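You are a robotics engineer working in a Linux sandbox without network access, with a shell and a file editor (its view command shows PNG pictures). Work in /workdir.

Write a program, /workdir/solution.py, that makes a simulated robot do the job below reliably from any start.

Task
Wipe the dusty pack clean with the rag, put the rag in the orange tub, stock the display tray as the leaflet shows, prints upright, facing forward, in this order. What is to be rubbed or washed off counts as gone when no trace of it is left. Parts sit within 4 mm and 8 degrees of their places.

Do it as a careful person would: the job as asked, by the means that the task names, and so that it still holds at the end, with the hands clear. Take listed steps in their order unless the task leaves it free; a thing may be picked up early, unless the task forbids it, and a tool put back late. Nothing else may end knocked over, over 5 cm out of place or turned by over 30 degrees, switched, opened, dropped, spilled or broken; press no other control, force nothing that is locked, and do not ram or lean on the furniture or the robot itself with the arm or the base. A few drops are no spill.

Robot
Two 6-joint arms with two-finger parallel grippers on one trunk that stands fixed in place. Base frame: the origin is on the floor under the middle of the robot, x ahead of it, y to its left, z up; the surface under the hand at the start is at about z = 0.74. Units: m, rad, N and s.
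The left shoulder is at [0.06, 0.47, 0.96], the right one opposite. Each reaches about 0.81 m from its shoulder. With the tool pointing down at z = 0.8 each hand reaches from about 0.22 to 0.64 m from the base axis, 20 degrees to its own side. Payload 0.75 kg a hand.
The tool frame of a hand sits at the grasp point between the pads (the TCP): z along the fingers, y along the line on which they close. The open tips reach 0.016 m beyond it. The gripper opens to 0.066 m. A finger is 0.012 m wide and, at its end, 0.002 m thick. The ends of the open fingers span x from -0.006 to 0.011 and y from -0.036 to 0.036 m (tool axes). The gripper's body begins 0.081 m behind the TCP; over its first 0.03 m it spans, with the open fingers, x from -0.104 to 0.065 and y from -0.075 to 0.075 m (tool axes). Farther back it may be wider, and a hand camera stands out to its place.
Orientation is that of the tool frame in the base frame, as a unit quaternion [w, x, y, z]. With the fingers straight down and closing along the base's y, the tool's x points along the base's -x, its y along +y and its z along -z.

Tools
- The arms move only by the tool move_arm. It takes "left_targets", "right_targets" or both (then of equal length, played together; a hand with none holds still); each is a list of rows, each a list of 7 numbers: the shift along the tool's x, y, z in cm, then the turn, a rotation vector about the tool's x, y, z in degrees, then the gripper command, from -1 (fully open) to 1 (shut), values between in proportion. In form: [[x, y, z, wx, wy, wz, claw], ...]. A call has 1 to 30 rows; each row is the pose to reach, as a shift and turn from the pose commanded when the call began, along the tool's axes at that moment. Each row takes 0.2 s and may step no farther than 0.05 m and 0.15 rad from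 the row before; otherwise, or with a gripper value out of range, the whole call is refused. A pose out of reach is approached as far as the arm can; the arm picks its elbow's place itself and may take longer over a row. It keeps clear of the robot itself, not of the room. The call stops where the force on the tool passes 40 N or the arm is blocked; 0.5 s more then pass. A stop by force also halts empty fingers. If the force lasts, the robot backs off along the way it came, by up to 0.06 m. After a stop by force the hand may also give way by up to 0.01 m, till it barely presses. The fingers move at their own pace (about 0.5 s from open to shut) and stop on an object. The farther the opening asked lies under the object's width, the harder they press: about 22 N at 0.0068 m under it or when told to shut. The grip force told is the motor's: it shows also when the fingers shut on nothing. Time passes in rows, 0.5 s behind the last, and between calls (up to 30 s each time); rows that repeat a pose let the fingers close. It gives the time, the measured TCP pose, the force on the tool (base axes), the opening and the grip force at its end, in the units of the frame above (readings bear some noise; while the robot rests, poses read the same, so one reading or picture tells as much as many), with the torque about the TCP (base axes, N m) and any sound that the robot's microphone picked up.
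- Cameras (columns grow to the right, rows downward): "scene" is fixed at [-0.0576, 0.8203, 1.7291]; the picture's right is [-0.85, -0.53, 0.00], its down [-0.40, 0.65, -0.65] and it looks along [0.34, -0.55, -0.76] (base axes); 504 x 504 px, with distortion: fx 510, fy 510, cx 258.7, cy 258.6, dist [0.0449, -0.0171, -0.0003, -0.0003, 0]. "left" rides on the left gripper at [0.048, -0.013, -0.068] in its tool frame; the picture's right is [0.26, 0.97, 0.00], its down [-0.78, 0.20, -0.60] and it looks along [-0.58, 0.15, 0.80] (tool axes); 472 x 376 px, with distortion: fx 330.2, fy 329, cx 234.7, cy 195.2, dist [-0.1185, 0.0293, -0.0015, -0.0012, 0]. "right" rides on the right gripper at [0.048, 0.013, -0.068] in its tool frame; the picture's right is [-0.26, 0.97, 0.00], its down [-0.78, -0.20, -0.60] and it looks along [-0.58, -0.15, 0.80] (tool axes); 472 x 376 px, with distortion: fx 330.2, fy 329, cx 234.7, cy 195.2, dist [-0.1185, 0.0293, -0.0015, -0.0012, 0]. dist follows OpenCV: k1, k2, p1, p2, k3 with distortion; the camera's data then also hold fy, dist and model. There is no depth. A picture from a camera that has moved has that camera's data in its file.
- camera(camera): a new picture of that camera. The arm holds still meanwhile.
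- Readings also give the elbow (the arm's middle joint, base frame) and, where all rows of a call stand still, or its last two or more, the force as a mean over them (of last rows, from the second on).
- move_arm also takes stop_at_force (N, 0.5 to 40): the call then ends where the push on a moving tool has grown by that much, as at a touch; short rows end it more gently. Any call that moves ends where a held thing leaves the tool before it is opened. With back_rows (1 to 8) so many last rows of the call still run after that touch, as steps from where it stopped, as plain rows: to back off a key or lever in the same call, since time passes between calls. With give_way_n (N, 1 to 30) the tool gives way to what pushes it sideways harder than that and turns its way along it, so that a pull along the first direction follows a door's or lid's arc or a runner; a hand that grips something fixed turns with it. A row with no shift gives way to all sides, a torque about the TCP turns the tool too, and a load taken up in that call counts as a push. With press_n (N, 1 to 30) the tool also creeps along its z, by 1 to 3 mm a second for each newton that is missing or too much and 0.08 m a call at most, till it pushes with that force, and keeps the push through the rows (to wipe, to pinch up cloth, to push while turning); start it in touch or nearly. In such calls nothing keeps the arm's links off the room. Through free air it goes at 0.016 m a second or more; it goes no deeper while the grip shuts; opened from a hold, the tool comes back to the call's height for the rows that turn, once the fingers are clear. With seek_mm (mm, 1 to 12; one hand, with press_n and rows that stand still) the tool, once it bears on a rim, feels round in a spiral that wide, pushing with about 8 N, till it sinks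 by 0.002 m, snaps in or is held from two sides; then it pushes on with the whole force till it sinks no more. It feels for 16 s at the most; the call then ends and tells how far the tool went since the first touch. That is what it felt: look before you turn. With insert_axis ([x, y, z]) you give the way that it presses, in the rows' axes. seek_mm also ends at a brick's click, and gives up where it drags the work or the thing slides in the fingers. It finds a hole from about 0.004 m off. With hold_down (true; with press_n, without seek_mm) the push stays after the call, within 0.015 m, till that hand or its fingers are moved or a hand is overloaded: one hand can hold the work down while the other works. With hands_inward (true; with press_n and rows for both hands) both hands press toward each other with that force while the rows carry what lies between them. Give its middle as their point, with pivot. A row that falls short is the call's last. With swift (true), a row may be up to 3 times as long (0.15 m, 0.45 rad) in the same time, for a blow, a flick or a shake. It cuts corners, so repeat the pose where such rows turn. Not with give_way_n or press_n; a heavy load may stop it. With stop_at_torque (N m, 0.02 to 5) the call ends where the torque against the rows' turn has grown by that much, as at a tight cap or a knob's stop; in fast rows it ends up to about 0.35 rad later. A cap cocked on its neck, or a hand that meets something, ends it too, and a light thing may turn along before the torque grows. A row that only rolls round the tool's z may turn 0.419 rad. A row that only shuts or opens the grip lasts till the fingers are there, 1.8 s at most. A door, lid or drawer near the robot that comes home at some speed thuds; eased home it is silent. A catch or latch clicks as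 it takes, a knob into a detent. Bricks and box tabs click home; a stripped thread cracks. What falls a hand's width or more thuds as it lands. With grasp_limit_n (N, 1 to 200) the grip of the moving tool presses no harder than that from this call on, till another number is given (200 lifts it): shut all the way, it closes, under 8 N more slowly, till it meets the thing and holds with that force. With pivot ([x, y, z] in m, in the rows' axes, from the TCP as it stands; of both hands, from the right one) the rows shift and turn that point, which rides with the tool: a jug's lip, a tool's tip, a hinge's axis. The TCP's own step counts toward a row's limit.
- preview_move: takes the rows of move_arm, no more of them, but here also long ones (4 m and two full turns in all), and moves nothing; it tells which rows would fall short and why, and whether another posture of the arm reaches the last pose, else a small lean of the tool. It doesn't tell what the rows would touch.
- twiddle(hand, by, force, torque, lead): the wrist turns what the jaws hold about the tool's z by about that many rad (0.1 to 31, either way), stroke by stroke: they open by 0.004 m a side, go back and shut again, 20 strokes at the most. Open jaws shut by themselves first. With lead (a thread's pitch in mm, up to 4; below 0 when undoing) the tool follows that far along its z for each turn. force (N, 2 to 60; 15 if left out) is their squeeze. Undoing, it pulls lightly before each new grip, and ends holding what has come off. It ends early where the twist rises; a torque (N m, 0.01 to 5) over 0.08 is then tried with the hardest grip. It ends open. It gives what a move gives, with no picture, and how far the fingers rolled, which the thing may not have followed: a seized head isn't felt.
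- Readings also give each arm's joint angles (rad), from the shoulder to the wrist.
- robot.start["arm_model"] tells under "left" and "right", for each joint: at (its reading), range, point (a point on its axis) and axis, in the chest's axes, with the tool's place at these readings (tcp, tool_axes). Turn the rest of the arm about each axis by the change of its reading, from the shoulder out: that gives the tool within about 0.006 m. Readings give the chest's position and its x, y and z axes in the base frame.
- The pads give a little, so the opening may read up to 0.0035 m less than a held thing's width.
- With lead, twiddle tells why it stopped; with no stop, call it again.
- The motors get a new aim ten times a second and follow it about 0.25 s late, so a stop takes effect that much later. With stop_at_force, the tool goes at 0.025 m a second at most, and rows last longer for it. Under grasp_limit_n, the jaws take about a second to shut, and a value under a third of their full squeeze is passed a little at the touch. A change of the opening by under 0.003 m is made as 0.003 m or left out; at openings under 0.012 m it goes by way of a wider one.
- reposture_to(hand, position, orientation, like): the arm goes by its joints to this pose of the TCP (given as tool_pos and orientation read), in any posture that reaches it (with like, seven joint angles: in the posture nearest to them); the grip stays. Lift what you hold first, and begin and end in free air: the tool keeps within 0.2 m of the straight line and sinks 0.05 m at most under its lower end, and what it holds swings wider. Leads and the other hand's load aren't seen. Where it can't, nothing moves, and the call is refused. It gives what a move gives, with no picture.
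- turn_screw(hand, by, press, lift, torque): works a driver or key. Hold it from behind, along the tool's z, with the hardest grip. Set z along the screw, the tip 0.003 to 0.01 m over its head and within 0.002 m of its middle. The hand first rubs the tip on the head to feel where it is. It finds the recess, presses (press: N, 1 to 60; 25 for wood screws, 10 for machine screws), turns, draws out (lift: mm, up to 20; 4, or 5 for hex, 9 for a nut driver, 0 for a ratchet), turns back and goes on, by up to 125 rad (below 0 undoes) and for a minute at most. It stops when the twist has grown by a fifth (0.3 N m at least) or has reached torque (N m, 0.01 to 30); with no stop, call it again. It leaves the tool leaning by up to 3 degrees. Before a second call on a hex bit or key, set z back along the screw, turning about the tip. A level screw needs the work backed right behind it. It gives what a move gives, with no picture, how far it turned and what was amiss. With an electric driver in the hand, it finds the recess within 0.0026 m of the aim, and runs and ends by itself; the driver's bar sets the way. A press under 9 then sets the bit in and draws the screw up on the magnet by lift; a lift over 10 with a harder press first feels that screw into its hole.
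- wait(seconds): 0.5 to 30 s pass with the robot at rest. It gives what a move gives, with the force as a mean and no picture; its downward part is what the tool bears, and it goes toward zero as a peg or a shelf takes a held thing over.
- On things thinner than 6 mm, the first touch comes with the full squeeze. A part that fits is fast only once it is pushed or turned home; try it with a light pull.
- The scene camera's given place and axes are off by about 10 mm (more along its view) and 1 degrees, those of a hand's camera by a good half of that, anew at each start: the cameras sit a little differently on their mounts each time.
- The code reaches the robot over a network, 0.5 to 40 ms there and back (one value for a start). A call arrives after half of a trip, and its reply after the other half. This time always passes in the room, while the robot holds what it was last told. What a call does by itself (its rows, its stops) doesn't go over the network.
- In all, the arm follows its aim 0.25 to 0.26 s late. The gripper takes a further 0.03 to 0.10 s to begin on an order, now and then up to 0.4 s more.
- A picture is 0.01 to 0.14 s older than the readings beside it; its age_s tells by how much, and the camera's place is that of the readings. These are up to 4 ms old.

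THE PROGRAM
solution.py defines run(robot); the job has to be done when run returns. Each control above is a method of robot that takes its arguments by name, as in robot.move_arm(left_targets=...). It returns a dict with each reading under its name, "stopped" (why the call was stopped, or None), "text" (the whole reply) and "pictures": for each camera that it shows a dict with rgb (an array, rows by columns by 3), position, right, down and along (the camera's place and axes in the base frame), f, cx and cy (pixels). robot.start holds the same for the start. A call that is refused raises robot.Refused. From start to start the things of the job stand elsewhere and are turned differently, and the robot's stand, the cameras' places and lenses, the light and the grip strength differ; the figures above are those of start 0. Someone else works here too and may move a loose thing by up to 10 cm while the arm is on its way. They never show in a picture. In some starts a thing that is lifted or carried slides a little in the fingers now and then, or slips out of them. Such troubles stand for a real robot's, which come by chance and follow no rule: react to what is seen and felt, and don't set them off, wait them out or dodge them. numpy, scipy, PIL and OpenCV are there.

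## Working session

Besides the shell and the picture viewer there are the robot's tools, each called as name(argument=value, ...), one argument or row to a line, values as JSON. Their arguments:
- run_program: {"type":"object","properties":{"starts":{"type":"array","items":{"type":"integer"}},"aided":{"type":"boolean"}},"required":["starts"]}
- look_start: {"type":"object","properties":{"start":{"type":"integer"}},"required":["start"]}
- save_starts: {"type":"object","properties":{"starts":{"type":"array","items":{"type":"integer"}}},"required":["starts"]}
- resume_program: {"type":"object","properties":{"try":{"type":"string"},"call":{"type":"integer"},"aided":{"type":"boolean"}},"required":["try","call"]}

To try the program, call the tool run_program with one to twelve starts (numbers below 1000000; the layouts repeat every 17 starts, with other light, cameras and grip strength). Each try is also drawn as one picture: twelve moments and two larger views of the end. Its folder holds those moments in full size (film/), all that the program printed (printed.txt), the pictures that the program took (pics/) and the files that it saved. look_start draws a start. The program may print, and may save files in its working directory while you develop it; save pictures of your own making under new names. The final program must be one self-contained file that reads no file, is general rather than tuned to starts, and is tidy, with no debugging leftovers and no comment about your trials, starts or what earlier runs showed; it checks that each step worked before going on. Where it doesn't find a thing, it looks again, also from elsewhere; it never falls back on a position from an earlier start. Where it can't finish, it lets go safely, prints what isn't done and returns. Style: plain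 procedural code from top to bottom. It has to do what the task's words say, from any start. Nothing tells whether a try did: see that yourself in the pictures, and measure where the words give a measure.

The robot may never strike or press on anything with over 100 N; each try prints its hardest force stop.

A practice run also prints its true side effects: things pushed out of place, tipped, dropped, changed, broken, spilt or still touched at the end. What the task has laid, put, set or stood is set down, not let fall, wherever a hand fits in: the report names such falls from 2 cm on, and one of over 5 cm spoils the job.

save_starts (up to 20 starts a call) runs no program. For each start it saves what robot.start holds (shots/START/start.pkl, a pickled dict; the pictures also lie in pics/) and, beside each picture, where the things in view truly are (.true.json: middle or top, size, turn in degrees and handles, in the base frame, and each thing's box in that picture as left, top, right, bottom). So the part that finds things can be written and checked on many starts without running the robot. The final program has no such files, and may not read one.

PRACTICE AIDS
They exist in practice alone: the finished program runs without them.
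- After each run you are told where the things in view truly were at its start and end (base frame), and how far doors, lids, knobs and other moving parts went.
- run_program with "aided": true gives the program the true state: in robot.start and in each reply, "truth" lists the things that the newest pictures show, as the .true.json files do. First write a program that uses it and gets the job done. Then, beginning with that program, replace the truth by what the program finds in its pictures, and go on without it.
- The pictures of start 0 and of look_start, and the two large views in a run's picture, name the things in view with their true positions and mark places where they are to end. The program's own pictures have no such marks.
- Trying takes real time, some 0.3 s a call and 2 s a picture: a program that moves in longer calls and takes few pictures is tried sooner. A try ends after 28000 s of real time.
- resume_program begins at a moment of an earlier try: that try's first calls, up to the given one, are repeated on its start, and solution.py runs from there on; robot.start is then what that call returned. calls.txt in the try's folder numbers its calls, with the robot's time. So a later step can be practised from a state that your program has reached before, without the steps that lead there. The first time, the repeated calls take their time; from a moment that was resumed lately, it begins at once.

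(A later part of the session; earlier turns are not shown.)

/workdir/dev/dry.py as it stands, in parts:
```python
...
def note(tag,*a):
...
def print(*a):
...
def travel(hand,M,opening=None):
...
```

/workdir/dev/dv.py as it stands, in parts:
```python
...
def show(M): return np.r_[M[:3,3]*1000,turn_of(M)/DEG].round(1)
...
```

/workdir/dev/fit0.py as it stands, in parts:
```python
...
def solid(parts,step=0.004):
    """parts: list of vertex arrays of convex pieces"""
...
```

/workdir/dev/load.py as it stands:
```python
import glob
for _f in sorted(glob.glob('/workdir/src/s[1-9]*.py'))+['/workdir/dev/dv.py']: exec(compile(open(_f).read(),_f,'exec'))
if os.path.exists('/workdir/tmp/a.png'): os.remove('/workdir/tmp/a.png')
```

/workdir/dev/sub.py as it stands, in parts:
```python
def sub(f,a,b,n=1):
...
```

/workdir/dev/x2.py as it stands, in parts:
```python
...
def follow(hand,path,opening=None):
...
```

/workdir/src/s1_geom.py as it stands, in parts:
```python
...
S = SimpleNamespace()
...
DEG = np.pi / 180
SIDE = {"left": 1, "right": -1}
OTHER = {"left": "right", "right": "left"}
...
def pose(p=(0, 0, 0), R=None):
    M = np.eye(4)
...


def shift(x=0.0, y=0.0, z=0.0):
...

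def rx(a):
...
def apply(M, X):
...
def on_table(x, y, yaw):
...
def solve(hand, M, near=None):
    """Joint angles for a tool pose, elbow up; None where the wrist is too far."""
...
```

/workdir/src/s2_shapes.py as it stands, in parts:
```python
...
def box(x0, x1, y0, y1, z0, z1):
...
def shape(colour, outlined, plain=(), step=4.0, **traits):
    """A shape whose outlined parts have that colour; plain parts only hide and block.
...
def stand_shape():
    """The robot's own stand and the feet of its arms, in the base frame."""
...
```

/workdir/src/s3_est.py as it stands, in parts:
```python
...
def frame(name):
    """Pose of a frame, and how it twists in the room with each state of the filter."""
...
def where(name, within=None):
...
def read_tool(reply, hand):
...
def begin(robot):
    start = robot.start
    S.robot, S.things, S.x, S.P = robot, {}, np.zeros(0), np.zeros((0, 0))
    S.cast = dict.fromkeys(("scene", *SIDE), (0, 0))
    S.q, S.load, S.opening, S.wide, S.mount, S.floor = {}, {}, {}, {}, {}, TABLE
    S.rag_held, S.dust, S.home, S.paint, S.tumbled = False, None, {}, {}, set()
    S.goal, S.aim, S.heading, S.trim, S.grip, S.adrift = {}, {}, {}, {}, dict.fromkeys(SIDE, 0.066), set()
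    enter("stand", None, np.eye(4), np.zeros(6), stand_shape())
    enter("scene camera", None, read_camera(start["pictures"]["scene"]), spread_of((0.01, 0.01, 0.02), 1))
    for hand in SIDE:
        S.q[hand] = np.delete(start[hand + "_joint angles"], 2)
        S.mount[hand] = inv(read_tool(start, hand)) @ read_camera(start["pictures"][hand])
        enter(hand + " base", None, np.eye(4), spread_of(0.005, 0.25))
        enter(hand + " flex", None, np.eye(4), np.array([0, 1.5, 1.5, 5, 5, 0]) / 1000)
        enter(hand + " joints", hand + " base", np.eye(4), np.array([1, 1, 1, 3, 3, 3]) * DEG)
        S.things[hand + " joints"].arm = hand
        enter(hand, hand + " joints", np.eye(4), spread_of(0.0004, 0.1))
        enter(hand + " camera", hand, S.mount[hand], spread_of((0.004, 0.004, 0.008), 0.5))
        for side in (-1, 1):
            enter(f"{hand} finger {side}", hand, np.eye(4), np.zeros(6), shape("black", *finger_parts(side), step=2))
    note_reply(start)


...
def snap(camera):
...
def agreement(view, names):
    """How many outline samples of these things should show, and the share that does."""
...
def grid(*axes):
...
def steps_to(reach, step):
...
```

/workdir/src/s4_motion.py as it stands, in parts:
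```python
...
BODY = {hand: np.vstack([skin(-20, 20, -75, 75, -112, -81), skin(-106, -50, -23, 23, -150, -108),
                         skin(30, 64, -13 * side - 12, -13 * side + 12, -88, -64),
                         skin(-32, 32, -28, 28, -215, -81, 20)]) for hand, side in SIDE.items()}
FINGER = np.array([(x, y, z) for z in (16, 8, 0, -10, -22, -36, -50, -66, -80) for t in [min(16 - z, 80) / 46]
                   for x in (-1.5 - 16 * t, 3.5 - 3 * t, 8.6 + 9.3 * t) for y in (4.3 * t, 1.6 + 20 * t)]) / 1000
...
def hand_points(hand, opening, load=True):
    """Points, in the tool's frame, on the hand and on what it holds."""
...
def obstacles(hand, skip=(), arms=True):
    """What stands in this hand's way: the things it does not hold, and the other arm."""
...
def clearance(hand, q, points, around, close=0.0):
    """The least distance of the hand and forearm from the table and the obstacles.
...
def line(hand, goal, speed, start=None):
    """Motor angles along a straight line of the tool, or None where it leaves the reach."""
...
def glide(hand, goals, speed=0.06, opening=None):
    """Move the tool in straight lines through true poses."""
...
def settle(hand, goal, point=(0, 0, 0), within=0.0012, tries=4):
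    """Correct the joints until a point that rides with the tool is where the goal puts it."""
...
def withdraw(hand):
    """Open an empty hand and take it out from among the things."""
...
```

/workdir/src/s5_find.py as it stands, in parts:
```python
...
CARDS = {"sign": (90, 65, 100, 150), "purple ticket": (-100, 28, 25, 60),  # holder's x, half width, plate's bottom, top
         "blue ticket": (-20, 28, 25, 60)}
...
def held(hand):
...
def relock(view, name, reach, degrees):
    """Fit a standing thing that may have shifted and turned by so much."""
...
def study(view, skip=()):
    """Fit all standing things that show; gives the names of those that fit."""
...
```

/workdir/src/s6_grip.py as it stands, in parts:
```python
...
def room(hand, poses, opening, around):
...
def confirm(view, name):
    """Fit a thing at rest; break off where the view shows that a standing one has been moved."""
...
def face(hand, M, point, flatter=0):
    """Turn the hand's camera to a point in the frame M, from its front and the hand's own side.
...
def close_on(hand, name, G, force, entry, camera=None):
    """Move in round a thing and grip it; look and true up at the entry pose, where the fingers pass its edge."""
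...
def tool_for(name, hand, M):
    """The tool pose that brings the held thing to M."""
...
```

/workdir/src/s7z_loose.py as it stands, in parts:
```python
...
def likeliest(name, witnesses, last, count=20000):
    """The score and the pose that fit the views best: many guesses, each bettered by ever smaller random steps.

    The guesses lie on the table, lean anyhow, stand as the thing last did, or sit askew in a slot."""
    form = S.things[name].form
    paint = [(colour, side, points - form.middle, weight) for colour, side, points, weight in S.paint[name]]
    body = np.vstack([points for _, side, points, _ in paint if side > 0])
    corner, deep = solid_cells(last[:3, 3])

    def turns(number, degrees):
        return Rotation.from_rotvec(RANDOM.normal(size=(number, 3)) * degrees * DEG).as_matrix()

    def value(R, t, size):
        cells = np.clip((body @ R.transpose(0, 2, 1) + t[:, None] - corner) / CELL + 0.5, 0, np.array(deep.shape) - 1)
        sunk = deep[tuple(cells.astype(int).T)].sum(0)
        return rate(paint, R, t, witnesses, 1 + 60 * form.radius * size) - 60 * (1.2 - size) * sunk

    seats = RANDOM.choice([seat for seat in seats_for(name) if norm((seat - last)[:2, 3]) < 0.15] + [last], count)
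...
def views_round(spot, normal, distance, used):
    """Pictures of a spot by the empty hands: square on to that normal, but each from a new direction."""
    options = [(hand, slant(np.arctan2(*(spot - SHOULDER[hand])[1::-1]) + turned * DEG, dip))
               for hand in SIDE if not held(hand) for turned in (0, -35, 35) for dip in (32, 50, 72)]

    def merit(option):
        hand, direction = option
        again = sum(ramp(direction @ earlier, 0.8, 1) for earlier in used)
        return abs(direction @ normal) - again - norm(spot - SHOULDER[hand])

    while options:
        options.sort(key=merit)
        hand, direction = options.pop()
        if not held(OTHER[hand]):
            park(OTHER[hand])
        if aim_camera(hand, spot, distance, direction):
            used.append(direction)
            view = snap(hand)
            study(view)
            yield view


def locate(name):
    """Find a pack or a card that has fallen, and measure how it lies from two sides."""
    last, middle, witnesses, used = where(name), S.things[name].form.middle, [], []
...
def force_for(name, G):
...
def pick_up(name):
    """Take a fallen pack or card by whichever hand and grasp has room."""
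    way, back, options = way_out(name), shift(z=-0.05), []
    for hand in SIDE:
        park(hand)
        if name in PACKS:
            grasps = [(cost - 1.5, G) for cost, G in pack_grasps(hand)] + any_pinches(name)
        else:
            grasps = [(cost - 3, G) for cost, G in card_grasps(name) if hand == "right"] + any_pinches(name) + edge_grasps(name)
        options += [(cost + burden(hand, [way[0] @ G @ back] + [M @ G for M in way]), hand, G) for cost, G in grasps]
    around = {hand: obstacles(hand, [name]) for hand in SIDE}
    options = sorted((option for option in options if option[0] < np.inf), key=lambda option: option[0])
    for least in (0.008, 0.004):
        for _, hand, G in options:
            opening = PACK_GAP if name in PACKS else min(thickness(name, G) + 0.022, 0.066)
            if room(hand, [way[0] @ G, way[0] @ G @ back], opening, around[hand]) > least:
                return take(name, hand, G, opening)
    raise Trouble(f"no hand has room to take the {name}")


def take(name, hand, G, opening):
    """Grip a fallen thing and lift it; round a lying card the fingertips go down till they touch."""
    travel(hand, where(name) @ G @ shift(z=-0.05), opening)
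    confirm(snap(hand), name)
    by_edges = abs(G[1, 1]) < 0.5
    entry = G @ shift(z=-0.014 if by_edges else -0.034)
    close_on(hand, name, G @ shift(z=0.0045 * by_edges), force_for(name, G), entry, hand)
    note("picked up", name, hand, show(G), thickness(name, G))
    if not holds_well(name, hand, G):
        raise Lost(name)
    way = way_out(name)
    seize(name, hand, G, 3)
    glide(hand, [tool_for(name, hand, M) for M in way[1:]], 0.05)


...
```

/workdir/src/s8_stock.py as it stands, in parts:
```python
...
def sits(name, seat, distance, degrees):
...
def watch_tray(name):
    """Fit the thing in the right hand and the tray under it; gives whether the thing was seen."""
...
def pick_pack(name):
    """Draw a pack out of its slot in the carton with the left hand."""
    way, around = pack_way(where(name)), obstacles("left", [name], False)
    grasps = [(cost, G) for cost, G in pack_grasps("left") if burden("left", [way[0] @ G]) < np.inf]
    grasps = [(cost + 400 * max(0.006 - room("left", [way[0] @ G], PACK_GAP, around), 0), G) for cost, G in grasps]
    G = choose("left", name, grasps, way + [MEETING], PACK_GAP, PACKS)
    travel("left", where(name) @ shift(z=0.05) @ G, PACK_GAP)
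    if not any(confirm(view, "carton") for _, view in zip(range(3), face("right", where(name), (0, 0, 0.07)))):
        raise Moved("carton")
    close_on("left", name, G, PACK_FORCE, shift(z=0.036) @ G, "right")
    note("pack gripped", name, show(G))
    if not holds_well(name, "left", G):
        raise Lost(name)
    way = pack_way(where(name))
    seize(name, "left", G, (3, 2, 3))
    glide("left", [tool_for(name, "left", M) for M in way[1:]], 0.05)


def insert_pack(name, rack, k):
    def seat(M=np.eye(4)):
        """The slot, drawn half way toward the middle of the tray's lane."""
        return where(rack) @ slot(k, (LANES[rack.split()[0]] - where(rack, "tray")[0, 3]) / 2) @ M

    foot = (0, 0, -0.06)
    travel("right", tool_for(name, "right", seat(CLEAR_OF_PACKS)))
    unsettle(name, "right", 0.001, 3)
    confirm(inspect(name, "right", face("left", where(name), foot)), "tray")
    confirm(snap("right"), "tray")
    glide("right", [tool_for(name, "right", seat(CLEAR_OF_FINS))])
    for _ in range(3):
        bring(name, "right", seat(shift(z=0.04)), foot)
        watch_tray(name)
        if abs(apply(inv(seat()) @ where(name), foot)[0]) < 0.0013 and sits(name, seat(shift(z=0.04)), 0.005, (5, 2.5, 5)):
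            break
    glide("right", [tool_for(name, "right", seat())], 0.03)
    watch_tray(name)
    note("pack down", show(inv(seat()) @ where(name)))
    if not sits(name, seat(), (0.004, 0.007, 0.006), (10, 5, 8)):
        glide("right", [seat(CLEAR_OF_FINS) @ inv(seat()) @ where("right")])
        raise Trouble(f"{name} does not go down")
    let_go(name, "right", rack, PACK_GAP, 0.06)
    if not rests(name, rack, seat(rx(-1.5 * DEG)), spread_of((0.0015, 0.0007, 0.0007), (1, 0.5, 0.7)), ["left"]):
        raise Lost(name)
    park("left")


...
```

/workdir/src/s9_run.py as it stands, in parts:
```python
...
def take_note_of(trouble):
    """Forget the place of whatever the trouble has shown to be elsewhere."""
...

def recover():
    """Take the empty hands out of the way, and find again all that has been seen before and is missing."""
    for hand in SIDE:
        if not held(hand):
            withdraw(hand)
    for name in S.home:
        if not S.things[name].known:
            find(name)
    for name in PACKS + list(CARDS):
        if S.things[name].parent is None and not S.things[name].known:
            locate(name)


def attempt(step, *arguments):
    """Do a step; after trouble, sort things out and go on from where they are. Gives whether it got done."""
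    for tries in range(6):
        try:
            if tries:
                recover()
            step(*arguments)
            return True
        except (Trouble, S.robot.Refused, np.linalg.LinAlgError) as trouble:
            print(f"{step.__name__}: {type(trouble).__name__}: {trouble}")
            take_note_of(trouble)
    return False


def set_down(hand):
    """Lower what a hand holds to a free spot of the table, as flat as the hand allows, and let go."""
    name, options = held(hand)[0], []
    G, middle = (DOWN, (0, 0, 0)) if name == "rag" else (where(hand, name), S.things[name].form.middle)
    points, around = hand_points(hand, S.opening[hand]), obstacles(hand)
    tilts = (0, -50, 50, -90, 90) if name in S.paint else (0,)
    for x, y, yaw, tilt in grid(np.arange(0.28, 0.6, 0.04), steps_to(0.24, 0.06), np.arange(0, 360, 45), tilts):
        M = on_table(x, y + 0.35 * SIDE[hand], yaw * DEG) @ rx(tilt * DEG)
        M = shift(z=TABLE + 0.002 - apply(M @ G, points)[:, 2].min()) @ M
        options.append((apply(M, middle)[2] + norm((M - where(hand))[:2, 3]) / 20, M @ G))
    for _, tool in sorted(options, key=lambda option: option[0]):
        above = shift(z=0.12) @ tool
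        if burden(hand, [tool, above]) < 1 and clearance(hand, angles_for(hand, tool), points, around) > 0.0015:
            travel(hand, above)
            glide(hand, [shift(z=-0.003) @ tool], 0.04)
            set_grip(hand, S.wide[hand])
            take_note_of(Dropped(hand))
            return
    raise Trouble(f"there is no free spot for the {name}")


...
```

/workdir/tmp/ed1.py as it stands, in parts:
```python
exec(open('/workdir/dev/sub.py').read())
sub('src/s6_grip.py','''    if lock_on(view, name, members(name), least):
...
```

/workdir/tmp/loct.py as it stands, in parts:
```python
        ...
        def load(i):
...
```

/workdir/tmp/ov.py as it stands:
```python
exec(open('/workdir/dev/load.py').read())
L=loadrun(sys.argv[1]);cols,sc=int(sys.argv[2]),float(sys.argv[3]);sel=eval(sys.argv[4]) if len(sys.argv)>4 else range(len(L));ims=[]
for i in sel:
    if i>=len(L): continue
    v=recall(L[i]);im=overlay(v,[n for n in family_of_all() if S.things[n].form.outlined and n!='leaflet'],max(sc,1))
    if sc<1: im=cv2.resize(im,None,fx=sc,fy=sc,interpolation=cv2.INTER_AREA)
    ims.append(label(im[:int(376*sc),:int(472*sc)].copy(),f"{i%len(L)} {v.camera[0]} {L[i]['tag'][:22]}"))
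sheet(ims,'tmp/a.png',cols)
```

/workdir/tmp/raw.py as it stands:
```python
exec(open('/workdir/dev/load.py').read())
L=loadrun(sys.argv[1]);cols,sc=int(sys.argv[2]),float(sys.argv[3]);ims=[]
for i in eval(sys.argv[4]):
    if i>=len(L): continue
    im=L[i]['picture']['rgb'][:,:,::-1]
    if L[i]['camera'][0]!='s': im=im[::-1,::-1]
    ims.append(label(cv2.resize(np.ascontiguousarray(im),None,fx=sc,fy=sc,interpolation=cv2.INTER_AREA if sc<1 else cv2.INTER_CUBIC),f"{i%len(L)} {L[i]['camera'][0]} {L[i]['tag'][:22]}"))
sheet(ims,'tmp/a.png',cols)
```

```bash
cd /workdir && cat > tmp/pv.py <<'E'
exec(open('/workdir/dev/load.py').read())
import re
np.set_printoptions(precision=3,suppress=True,linewidth=150)
out=pickle.load(open('runs/025_start0/pv.pkl','rb'))
from collections import Counter
print(Counter(tuple(re.findall(r'row \d: ([a-z \']*)',o[3])) for o in out))
P=np.vstack([BODY['right']]+[(FINGER+(0,.015,0))*(1,s,1) for s in(-1,1)])
form=stand_shape()
rows=[]
for M,q,c,t in out:
    ok='every row' in t; body="row 2: the arm would meet the robot's body" in t or ("robot's body" in t and 'row 1' not in t)
    if not(ok or body): continue
    X=apply(M,P);g=(form.solid[...,:3]@X.T+form.solid[...,3:]).max(1)
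    part,i=np.unravel_index(g.argmin(),g.shape)
    sh=re.findall(r'short by ([0-9.]+) m',t)
    rows.append((g.min(),ok,part,P[i]*1000,X[i],sh,c))
rows.sort(key=lambda r:r[0])
for lo in np.arange(-.01,.06,.005):
    s=[r for r in rows if lo<=r[0]<lo+.005];print(f'{lo:.3f}',len(s),sum(not r[1] for r in s))
for r in rows:
    if not r[1] and r[0]>0.003: print(f'{r[0]:.3f}',*r[2:])
E
python tmp/pv.py
```

```text
Counter({(): 289, ('joint ',): 78, ("the arm would meet the robot's body",): 51, ("the arm can't take that pose from this posture",): 2})
-0.010 10 9
-0.005 17 14
0.000 18 11
0.005 15 9
0.010 24 5
0.015 24 1
0.020 25 2
0.025 26 0
0.030 33 0
0.035 25 0
0.040 13 0
0.045 27 0
0.050 25 0
0.055 25 0
0.003 0 [ 16.283  33.122 -22.   ] [ 0.173 -0.35   0.838] ['0.039'] 0.00305158287503704
0.003 1 [  20.  -75. -112.] [ 0.134 -0.451  0.917] ['0.058'] 0.003175579220054847
0.004 1 [-20.  75. -81.] [ 0.137 -0.484  0.929] ['0.023'] 0.0043831460087539464
0.005 0 [ 13.857 -27.904 -10.   ] [ 0.177 -0.009  0.835] ['0.027'] 0.00540276214650251
0.006 0 [ 64.  25. -64.] [ 0.178 -0.163  0.811] ['0.029'] 0.006157393888227919
0.007 0 [-24.457  45.296 -50.   ] [ 0.173 -0.306  0.842] ['0.023'] 0.007072909125039661
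0.007 0 [ 16.283 -33.122 -22.   ] [ 0.179 -0.542  0.83 ] ['0.037'] 0.007186185430635483
0.007 0 [ 13.857  27.904 -10.   ] [ 0.177 -0.36   0.842] ['0.017'] 0.007249464056784838
0.007 0 [10.217 20.078  8.   ] [ 0.179 -0.262  0.836] ['0.014'] 0.007334481872404458
0.008 0 [ 19.113  39.209 -36.   ] [ 0.18  -0.019  0.838] ['0.017'] 0.007914964260785667
0.008 0 [-1.5 15.  16. ] [ 0.18  -0.442  0.83 ] ['0.039'] 0.008470384137480802
0.010 0 [ 24.774  51.383 -66.   ] [ 0.182 -0.328  0.841] ['0.069'] 0.009896257855793122
0.010 0 [ 21.943 -45.296 -50.   ] [ 0.181 -0.163  0.845] ['0.059'] 0.010326612632300836
0.012 0 [-20.  75. -81.] [ 0.16  -0.422  0.847] ['0.038'] 0.012054451576521852
0.013 0 [-29.326 -51.383 -66.   ] [ 0.185 -0.298  0.839] ['0.08'] 0.013323013518673876
0.014 0 [ -1.5 -16.6  16. ] [ 0.186 -0.427  0.777] ['0.056'] 0.014161441690373894
0.015 0 [  8.6 -16.6  16. ] [ 0.187 -0.326  0.798] ['0.024'] 0.014908099047085982
0.015 0 [11.835 23.557  0.   ] [ 0.187 -0.421  0.849] ['0.006'] 0.015367960653876495
0.021 0 [-106.   23. -108.] [ 0.171 -0.578  0.856] ['0.011'] 0.020795090606027467
0.021 0 [ 8.6 16.6 16. ] [ 0.183 -0.545  0.856] ['0.016'] 0.021474419641774545
```

```bash
cd /workdir && cat > tmp/q.py <<'E'
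exec(open('/workdir/dev/load.py').read())
np.set_printoptions(precision=3,suppress=True,linewidth=150)
P=np.vstack([BODY['right']]+[(FINGER+(0,.012,0))*(1,s,1) for s in(-1,1)])
form=stand_shape()
for run,idx in (('024_start60',[143,145]),('024_start36',[160,161,207])):
    st,L=pickle.load(open(f'runs/{run}/log.pkl','rb'))
    for i in idx:
        r=L[i]['reply'];M=read_tool(r,'right')
        for d in (0,.02,.04):
            N=M@shift(z=d) if run[-2:]=='36' else shift(z=-d)@M
            X=apply(N,P);g=(form.solid[...,:3]@X.T+form.solid[...,3:]).max(1)
            part,j=np.unravel_index(g.argmin(),g.shape)
            print(run,i,d,round(g.min(),3),part,P[j]*1000,X[j],solve('right',N))
E
python tmp/q.py; python tmp/ov.py 024_start36 4 0.8 "[186,187,189,190,191,192,205,207]"
```

```text
024_start60 143 0 0.119 0 [ -1.5 -13.6  16. ] [ 0.29  -0.193  0.954] [ 1.344  0.1    2.019 -0.895  1.379 -1.662]
024_start60 143 0.02 0.102 0 [ -7.065 -20.557   0.   ] [ 0.274 -0.183  0.937] [ 1.344  0.138  2.048 -0.906  1.338 -1.609]
024_start60 143 0.04 0.087 0 [-106.  -23. -108.] [ 0.128 -0.179  0.922] [ 1.344  0.179  2.072 -0.919  1.298 -1.556]
024_start60 145 0 0.041 0 [-106.   23. -108.] [ 0.131 -0.227  0.876] [ 1.3    0.08   2.401 -1.265  0.864 -0.808]
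024_start60 145 0.02 0.021 0 [-106.   23. -108.] [ 0.131 -0.227  0.856] [ 1.3    0.146  2.414 -1.331  0.843 -0.706]
024_start60 145 0.04 0.001 0 [-106.   23. -108.] [ 0.131 -0.227  0.836] [ 1.3    0.217  2.421 -1.4    0.827 -0.604]
024_start36 160 0 0.037 1 [ 64.  25. -64.] [ 0.109 -0.567  0.958] [-1.344 -0.019  2.493  0.575  1.515 -1.37 ]
024_start36 160 0.02 0.026 1 [ 64.  25. -64.] [ 0.117 -0.553  0.947] [-1.296 -0.011  2.546  0.614  1.449 -1.381]
024_start36 160 0.04 0.016 1 [ 64.  25. -64.] [ 0.125 -0.538  0.935] [-1.243  0.004  2.595  0.661  1.381 -1.396]
024_start36 161 0 0.061 1 [ -6.667 -75.    -81.   ] [ 0.204 -0.469  1.037] [-0.001 -0.384  2.32   0.05   1.24   1.579]
024_start36 161 0.02 0.061 1 [ -6.667 -75.    -81.   ] [ 0.203 -0.468  1.017] [ 0.003 -0.355  2.37   0.051  1.162  1.579]
024_start36 161 0.04 0.06 1 [ -6.667 -75.    -81.   ] [ 0.202 -0.468  0.997] [ 0.007 -0.32   2.416  0.054  1.081  1.579]
024_start36 207 0 0.007 0 [-20.  75. -81.] [ 0.171 -0.274  0.842] [ 1.04   0.436  2.206 -0.551  1.418  0.047]
024_start36 207 0.02 0.001 0 [-20.  75. -81.] [ 0.173 -0.291  0.831] [ 1.006  0.45   2.254 -0.584  1.358  0.068]
024_start36 207 0.04 -0.0 0 [ -6.667  75.    -81.   ] [ 0.172 -0.315  0.831] [ 0.97   0.468  2.298 -0.623  1.299  0.092]
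```

View /workdir/tmp/a.png

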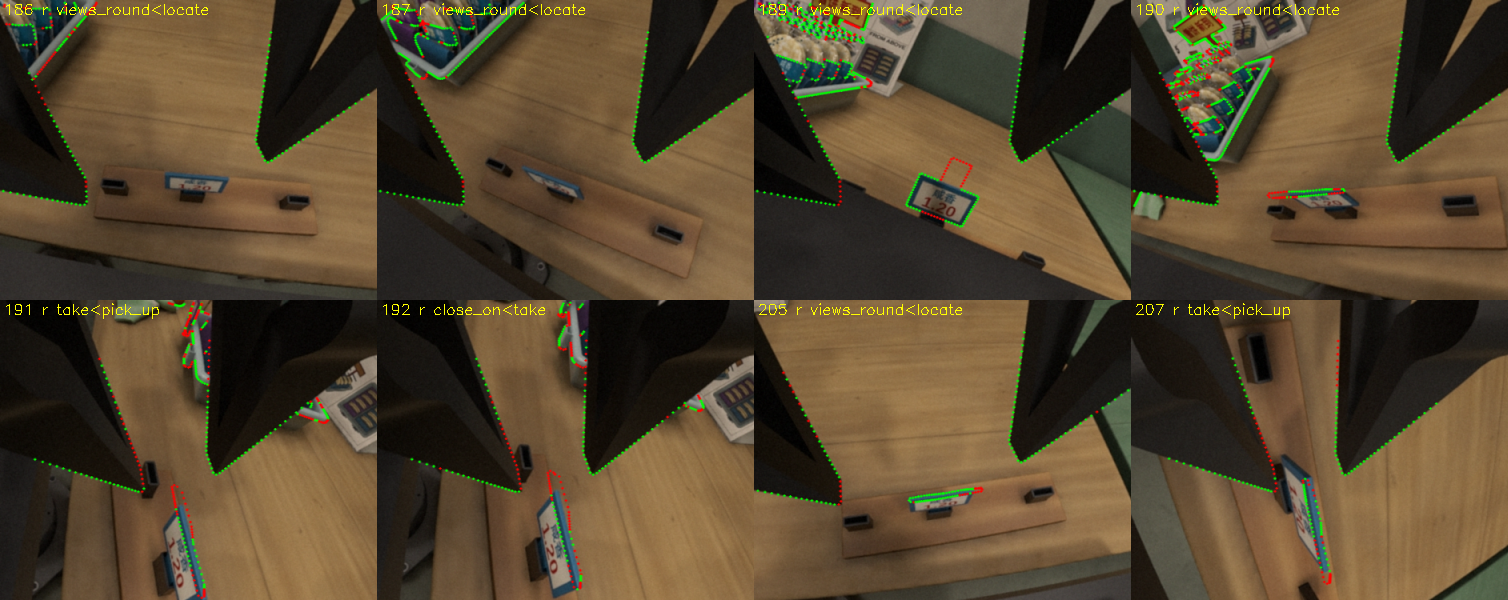

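```bash
cd /workdir && sed -n '100,159p' src/s2_shapes.py; python tmp/raw.py 024_start62 4 0.8 "[174,175,176,177,178,179,180,181]"; ls runs/024_start62/film; sed -n '682,692p' runs/024_start62/calls.txt
```

```text
    prints = [[(13.78 * (k % 6) - 31.9 + dx, y + dy + along * dx + up * dz, z + dz) for dx, dy, dz in corners]
              for k, (y, z, along, up) in enumerate(stripes)]
    band = ((-43.2, -1.6), (-30, -7.7), (-15, -7.3), (15, -7.1), (30, -7.8), (43.2, -1.1))
    for ends in zip(band, band[1:]):
        prints.append([(x, y + dy, z + 0.121 * x) for x, y in ends for dy in (-0.8, -0.3) for z in (-17.0, 8.9)])
    crackers = [(r * np.cos(t), y, r * np.sin(t)) for t in np.arange(10) * np.pi / 5
                for r, y in ((42, -1), (42, 3), (27, -5.5), (30, 7))]
    pillow = box(-43, 43, -1, 1, -62, 62) + box(-28, 28, -9, 9, -38, 38)
    return shape("print", prints, [crackers], 5, sought=prints[:6], strict=0.3,
                 printed=True, slack=0.0006, solid=[pillow],
                 hiding=[*prints[12:], crackers, box(-43, 43, -1, 1, 54.5, 63)])


def card_shape(colour, half_width, bottom, top):
    """A sign or a ticket: a plate on a flat stem."""
    return shape(colour, [box(-half_width, half_width, -1.5, 1.5, bottom, top), box(-9, 9, -1.5, 1.5, 0, bottom)],
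                 step=3, strict=0.3, slack=0.0008)


def label_shape():
    """A ticket known by its white label, for where its outline is lost against the racks."""
    plate = [box(-28, 28, -1.4, 1.5, 25, 60), box(-9, 9, -1.4, 1.5, 0, 25)]
    return shape("label", [box(-23.3, 23.3, -1.6, -1.5, 28.5, 55)], plate, 2, printed=True)


def leaflet_shape():
    sheet = [(x, y + dy, z) for x in (-210, 210) for dy in (0, 2) for y, z in ((0, 0), (134, 265))]
    return shape("white", [sheet], step=12, strict=0.4, solid=[sheet + box(-210, 210, 130, 134, 0, 2)])


def stand_shape():
    """The robot's own stand and the feet of its arms, in the base frame."""
    feet = [[(60 + 78 * np.cos(t), y + 78 * np.sin(t), z) for t in np.arange(8) * np.pi / 4 for z in (835, 990)]
            for y in (-470, 470)]
    return shape(None, [], [box(-200, 172, -620, 620, 600, 835)] + feet)


# ---------------------------------------------------------------- paint: colour, side (-1 front), points, weight

def dabs(colour, side, x, z, depth, weight=1.0):
    return colour, side, np.c_[x, np.full(len(x), side * depth), z] / 1000, weight


def pack_paint(ink):
    across = np.arange(-33, 34, 13.2)
    x, z = grid(np.arange(-32, 33, 16), (-33, -24, -8, 4, 16, 32)).T
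    disc = np.hypot(x, z) < 38
    bare = disc & (abs(z + 4) > 15)
    return [*(dabs(ink, side, *grid(across + 2.5, (-58.8, 59.2)).T, 0, 2) for side in (-1, 1)),
            dabs(ink, -1, *grid(across, (-11, 3)).T, 7),
            dabs("pale", -1, x[bare], z[bare], 6, 0.7), dabs("pale", 1, x[disc], z[disc], 7, 0.6)]


def card_paint(ink, label, half_width, bottom, top):
    x, z = grid(np.r_[np.linspace(2.5 - half_width, half_width - 2.5, 6), -6, 6],
                np.r_[np.linspace(3, bottom - 6, 4), np.linspace(bottom + 2, top - 2.5, 5)]).T
    card = (z > bottom) | (abs(x) < 9)
    inner = (abs(x) < half_width - 5) & (z > bottom + 4) & (z < top - 5)
    return [dabs(ink, -1, x[card & ~inner], z[card & ~inner], 1.5), dabs(label, -1, x[inner], z[inner], 1.5),
            dabs(ink, 1, x[card], z[card], 1.5)]
00_0s.png
01_41s.png
02_124s.png
03_204s.png
04_311s.png
05_601s.png
06_744s.png
07_1019s.png
08_1260s.png
09_1556s.png
10_2199s.png
11_2283s.png
682 1465.6 s move_arm
683 1466.3 s move_arm
684 1467.8 s move_arm
685 1469.5 s move_arm
686 1470.7 s move_arm
687 1476.2 s move_arm
688 1478.2 s move_arm
689 1478.2 s camera
690 1481.5 s move_arm
691 1483.9 s move_arm
692 1483.9 s camera
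```

View /workdir/tmp/a.png

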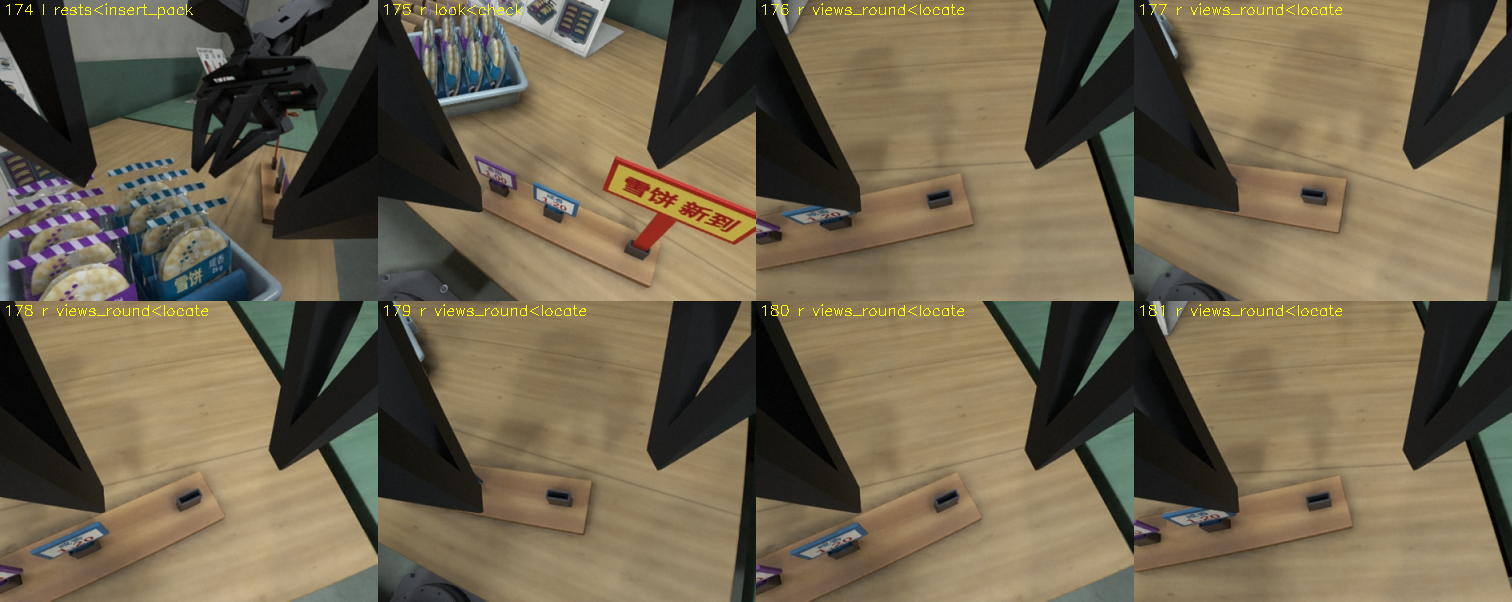

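```bash
cd /workdir
cat dev/sub.py; cat > tmp/ed.py <<'E'
exec(open('/workdir/dev/sub.py').read())
sub('src/s2_shapes.py','''    """The robot's own stand and the feet of its arms, in the base frame."""
    feet = [[(60 + 78 * np.cos(t), y + 78 * np.sin(t), z) for t in np.arange(8) * np.pi / 4 for z in (835, 990)]
            for y in (-470, 470)]
    return shape(None, [], [box(-200, 172, -620, 620, 600, 835)] + feet)
''','''    """The robot's own stand and the feet of its arms, in the base frame; the arms refuse to come close to them."""
    def parts(more):
        feet = [[(60 + (78 + more) * np.cos(t), y + (78 + more) * np.sin(t), z) for t in np.arange(8) * np.pi / 4
                 for z in (835, 990)] for y in (-470, 470)]
        return [box(-200, 172 + more, -620, 620, 600, 835 + more)] + feet

    return shape(None, [], parts(0), solid=parts(14))
''')
# locator: a stem may be in its holder
sub('src/s7z_loose.py','''    body = np.vstack([points for _, side, points, _ in paint if side > 0])
''','''    body = np.vstack([points for _, side, points, _ in paint if side > 0])
    if name in CARDS:
        body = body[body[:, 2] + form.middle[2] > 0.021]
''')
sub('src/s7z_loose.py','''            view = snap(hand)
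            study(view)
            yield view
''','''            view = snap(hand)
            if "tray" not in study(view):
                count, share = agreement(view, ["tray"])
                if count > 100 and share < 0.4:
                    relock(view, "tray", 0.04, 12)
            yield view
''')
sub('src/s7z_loose.py','''    around = {hand: obstacles(hand, [name]) for hand in SIDE}
    options = sorted(''','''    options = [(cost + 2 * sum(abs(way[0] @ G - tool).max() < 0.05 for tool in S.tried), hand, G) for cost, hand, G in options]
    around = {hand: obstacles(hand, [name]) for hand in SIDE}
    options = sorted(''')
sub('src/s7z_loose.py','''    """Take a fallen pack or card by whichever hand and grasp has room."""''','''    """Take a fallen pack or card by whichever hand and grasp has room, sooner by one that has not been tried."""''')
sub('src/s7z_loose.py','''    travel(hand, where(name) @ G @ shift(z=-0.05), opening)
    confirm(snap(hand), name)
    by_edges = abs(G[1, 1]) < 0.5
    entry = G @ shift(z=-0.014 if by_edges else -0.034)
    close_on(hand, name, G @ shift(z=0.0045 * by_edges), force_for(name, G), entry, hand)
''','''    S.tried.append(where(name) @ G)
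    travel(hand, where(name) @ G @ shift(z=-0.05), opening)
    by_edges, camera = abs(G[1, 1]) < 0.5, hand
    if S.things[name].parent == "carton":
        camera = watch_carton(name, OTHER[hand])
    else:
        confirm(snap(hand), name)
    entry = G @ shift(z=-0.014 if by_edges else -0.034)
    close_on(hand, name, G @ shift(z=0.0045 * by_edges), force_for(name, G), entry, camera)
''')
sub('src/s7z_loose.py','''def take(name, hand, G, opening):''','''def watch_carton(name, hand):
    """Have a hand look at the carton from the front while the other takes that pack; gives it if it sees the carton."""
    for _, view in zip(range(3), face(hand, where("carton") @ pose(where(name, "carton")[:3, 3]), (0, 0.02, 0.067))):
        if confirm(view, "carton"):
            return hand
    return None


def take(name, hand, G, opening):''')
sub('src/s8_stock.py','''    if not any(confirm(view, "carton") for _, view in zip(range(3), face("right", where(name), (0, 0, 0.07)))):
''','''    if not watch_carton(name, "right"):
''')
sub('src/s3_est.py','''S.rag_held, S.dust, S.home, S.paint, S.tumbled = False, None, {}, {}, set()''','''S.rag_held, S.dust, S.home, S.paint, S.tumbled, S.tried = False, None, {}, {}, set(), []''')
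sub('src/s8_stock.py','''    glide("right", [tool_for(name, "right", seat())], 0.03)
    watch_tray(name)
    note("pack down", show(inv(seat()) @ where(name)))
    if not sits(name, seat(), (0.004, 0.007, 0.006), (10, 5, 8)):''','''    glide("right", [tool_for(name, "right", seat())], 0.03)
    if sits(name, seat(), (0.004, 0.007, 0.015), (10, 5, 8)):
        settle("right", tool_for(name, "right", seat()), apply(where(name, "right"), foot), 0.004, 2)
    watch_tray(name)
    note("pack down", show(inv(seat()) @ where(name)))
    if not sits(name, seat(), (0.004, 0.007, 0.01), (10, 5, 8)):''')
sub('src/s9_run.py','''    """Take the empty hands out of the way, and find again all that has been seen before and is missing."""
    for hand in SIDE:
        if not held(hand):
            withdraw(hand)
''','''    """Take the hands out from among the things, and find again all that has been seen before and is missing."""
    for hand in sorted(SIDE, key=lambda hand: bool(held(hand))):
        (lift_clear if held(hand) else withdraw)(hand)
''')
sub('src/s9_run.py','''def recover():''','''def lift_clear(hand):
    """Draw a held thing out of its slot, if it is in one."""
    name = held(hand)[0]
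    if name != "rag" and clearance(hand, S.goal[hand], hand_points(hand, S.opening[hand]), obstacles(hand)) < 0.004:
        up = where(name)[:3, 2] if where(name)[2, 2] > 0.9 else np.array([0, 0, 1])
        follow(hand, line(hand, pose(0.05 * up) @ where(hand), 0.04) or [])


def recover():''')
sub('src/s9_run.py','''    for tries in range(6):
        try:
            if tries:
                recover()
            step(*arguments)
            return True
        except (Trouble, S.robot.Refused, np.linalg.LinAlgError) as trouble:
            print(f"{step.__name__}: {type(trouble).__name__}: {trouble}")
            take_note_of(trouble)
''','''    troubles = []
    while len(troubles) < 12 and max(map(troubles.count, troubles), default=0) < 4:
        try:
            if troubles:
                recover()
            step(*arguments)
            return True
        except (Trouble, S.robot.Refused, np.linalg.LinAlgError) as trouble:
            troubles.append(f"{type(trouble).__name__}: {trouble}")
            print(f"{step.__name__}: {troubles[-1]}")
            take_note_of(trouble)
''')
sub('src/s9_run.py','''    for x, y, yaw, tilt in grid(np.arange(0.28, 0.6, 0.04), steps_to(0.24, 0.06), np.arange(0, 360, 45), tilts):
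        M = on_table(x, y + 0.35 * SIDE[hand], yaw * DEG) @ rx(tilt * DEG)
''','''    for x, y, yaw, tilt in grid(np.arange(0.42, 0.65, 0.04), np.arange(-0.54, 0.42, 0.05), np.arange(0, 360, 45), tilts):
        M = on_table(x, y, yaw * DEG) @ rx(tilt * DEG)
''')
E
python tmp/ed.py && cat src/s7_wipe.py && cat dry.sh
```

```text
def sub(f,a,b,n=1):
    f='/workdir/'+f;s=open(f).read();assert a in s,(f,a);open(f,'w').write(s.replace(a,b) if n==0 else s.replace(a,b,n))
def block(f,start,end,new):
    f='/workdir/'+f;s=open(f).read();a=s.index(start);b=s.index(end,a+1) if end else len(s);open(f,'w').write(s[:a]+new+s[b:])


# ---------------------------------------------------------------- the rag

DUSTY = "pack 4"


def green_patch(view, height=0.012):
    """The points at that height over the table that the rag covers in this view, and whether all of it shows."""
    X = np.stack([*np.mgrid[0.15:0.85:0.003, -0.3:0.62:0.003], np.full((234, 307), TABLE + height)], -1)
    uv = pixels(view, apply(inv(where(view.camera)), X))
    blind = ~in_picture(view, uv, 2) | (sample(view.colours["black"], uv) > 0.8)
    green = (sample(view.colours["green"], uv) > 0.5) & ~blind
    count, labels = cv2.connectedComponents(cv2.morphologyEx(np.uint8(green), cv2.MORPH_CLOSE, np.ones((5, 5))))
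    sizes = [(labels == k).sum() * 0.003 ** 2 for k in range(count)]
    fitting = [k for k in range(1, count) if 0.001 < sizes[k] < 0.03]
    if not fitting:
        return None, False
    patch = labels == max(fitting, key=sizes.__getitem__)
    return X[patch], (blind & (cv2.dilate(np.uint8(patch), np.ones((5, 5))) > 0)).sum() < 12


def find_rag(hint=None):
    """Gives the rag's middle and the bearing of its long side."""
    for hint in [hint, *SWEEP["left"]]:
        points = green_patch(snap("scene"))[0] if hint is None else np.array([[*hint[:2], TABLE]])
        for farther in (1.0, 1.15, 1.4):
            if points is not None:
                points, whole = green_patch(look("left", "rag", 0, 80, farther, points.mean(0)))
                if whole or (points is not None and farther > 1.3):
                    long_side = np.linalg.eigh(np.cov(points[:, :2].T))[1][:, -1]
                    return points.mean(0), np.arctan2(long_side[1], long_side[0])
    raise Trouble("the rag is nowhere to be seen")


def take_rag():
    middle, bearing = find_rag()
    turns = (0, 180, 20, -20, 160, 200, 45, -45, 135, 225, 90, 270)
    grasps = [(2 * abs(np.sin(turned * DEG)), rz(turned * DEG) @ grasp((0, 0, 0.004))) for turned in turns]
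    spot = on_table(*middle[:2], bearing - np.pi / 2)
    M = spot @ choose("left", "rag", grasps, [spot @ shift(z=0.012), spot @ shift(z=0.16)], 0.05)
    travel("left", shift(z=0.07) @ M, 0.05)
    for height in (0.03, 0.012):
        points = green_patch(snap("left"))[0]
        if points is None or (norm(points[:, :2] - middle[:2], axis=1) < 0.02).sum() < 50:
            raise Trouble("the rag has been moved")
        glide("left", [shift(z=height) @ M])
    settle("left", shift(z=0.012) @ M, within=0.002, tries=2)
    glide("left", [M], 0.03)
    pinch("left", 200)
    S.rag_held = True
    glide("left", [shift(z=0.17) @ M])
    note("rag lifted")
    if S.opening["left"] < 0.001:
        raise Dropped("left")


def face_of(view, pack):
    """The brightness of a pack's upper front as seen square on, against its mean."""
    z, x = np.mgrid[0.036:-0.008:-0.0005, -0.03:0.03:0.0005]
    X = np.stack([x, np.full(x.shape, -0.007), z], -1)
    face = sample(view.rgb, pixels(view, apply(where(pack, view.camera), X))).mean(2)
    logs = np.log(cv2.GaussianBlur(face, (0, 0), 6) + 10)
    return logs - logs.mean()


def watch_dust():
    """Station the right camera where it sees the dusty pack past the wiping hand."""
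    M = where(DUSTY)
    for aside, dip, distance in ((60, 26, 0.32), (65, 20, 0.34), (70, 25, 0.36)):
        if aim_camera("right", apply(M, (0, 0, 0.02)), distance, slant(yaw_of(M) + (90 + aside) * DEG, dip)):
            return
    raise Trouble("the dusty pack cannot be watched")


def see_dust():
    loosen("carton", flat(0.003, 1.2))
    view = snap("right")
    confirm(view, "carton")
    return face_of(view, DUSTY)


def rubbing(x, z, gap):
    """The tool pose with the fingertips that far off a spot of the pack's bulging front."""
    sunk = 0.25 * max(abs(x) - 0.02, 0) + 0.25 * max(z - 0.03, 0)
    return grasp((x, sunk - 0.009 - gap, z), 0, 65)


def strokes(across):
    xs, zs = np.linspace(-0.03, 0.03, 7), np.linspace(0.042, -0.005, 6)
    if across:
        return [(x, z) for k, z in enumerate(zs) for x in xs[::(-1) ** k * 2]]
    return [(x, z) for k, x in enumerate(xs) for z in zs[[0, 2, 5]][::(-1) ** k]]


def wipe():
    """Rub a little deeper each time, until the pack has had several firm passes and its face changes no more."""
    if not S.rag_held:
        park("right")
        take_rag()
    aside, gap, firm = rubbing(-0.03, 0.04, 0.06), 0.012, 0
    travel("left", shift(z=0.1) @ where(DUSTY) @ aside)
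    watch_dust()
    before = see_dust()
    S.dust = before if S.dust is None else S.dust
    glide("left", [where(DUSTY) @ aside], 0.1)
    settle("left", where(DUSTY) @ aside, TIP, 0.0015, 2)
    for passes in range(9):
        stood = where(DUSTY)
        glide("left", [stood @ rubbing(x, z, gap) for x, z in strokes(passes % 2 == 0)] + [stood @ aside])
        after = see_dust()
        gave = max((inv(stood) @ where(DUSTY))[1, 3], 0)
        change, cleared = (np.percentile(after - earlier, 95) for earlier in (before, S.dust))
        note("wiped", gap, f"{change:.3f} {cleared:.3f}", gave)
        firm += gave > 0.002 or gap < 0.0055 or firm > 0
        if firm >= 4 and change < 0.35 * cleared:
            break
        before, gap = after, max(gap + gave - (0.002 if firm else 0.0035), 0.001)
    else:
        print("The wiping shows no clear end in the pictures.")
    glide("left", [shift(z=0.09) @ where("left")], 0.12)


def rag_in_tub():
    view = look("left", "tub", 0, 85)
    confirm(view, "tub")
    points = green_patch(view, 0.03)[0]
    share = 0 if points is None else (abs(apply(inv(where("tub")), points)[:, :2]).max(1) < 0.08).mean()
    note("rag in tub", str(share))
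    return share > 0.97


def put_rag_away():
    """Lay the rag into the tub, drawing it along the diagonal so that it does not heap up against a wall."""
    if not S.rag_held:
        if rag_in_tub():
            return
        take_rag()
    view = snap("scene")
    if not lock_on(view, "tub", ["tub"], 30):
        acquire(view, "tub")
    spots = [where("tub") @ shift(along, along, z) for along, z in ((-0.015, 0.17), (-0.015, 0.09), (0.02, 0.022))]
    turns = [rz(k * np.pi / 4) @ grasp((0, 0, 0)) for k in range(8)]
    G = choose("left", "rag", [(norm(turn_of(inv(where("left")) @ spots[0] @ G)), G) for G in turns], spots, 0.04)
    travel("left", spots[0] @ G)
    glide("left", [spot @ G for spot in spots[1:]])
    set_grip("left", 0.04)
    S.rag_held = False
    glide("left", [shift(z=0.13) @ spots[-1] @ G], 0.1)
    if not rag_in_tub():
        raise Trouble("the rag is not in the tub")
#!/bin/bash
cd /workdir; export OMP_NUM_THREADS=1
python dev/dry.py "list($1)[::2]" $2 > tmp/d0.txt 2>&1 &
python dev/dry.py "list($1)[1::2]" $2 > tmp/d1.txt 2>&1; wait; cat tmp/d0.txt tmp/d1.txt
```

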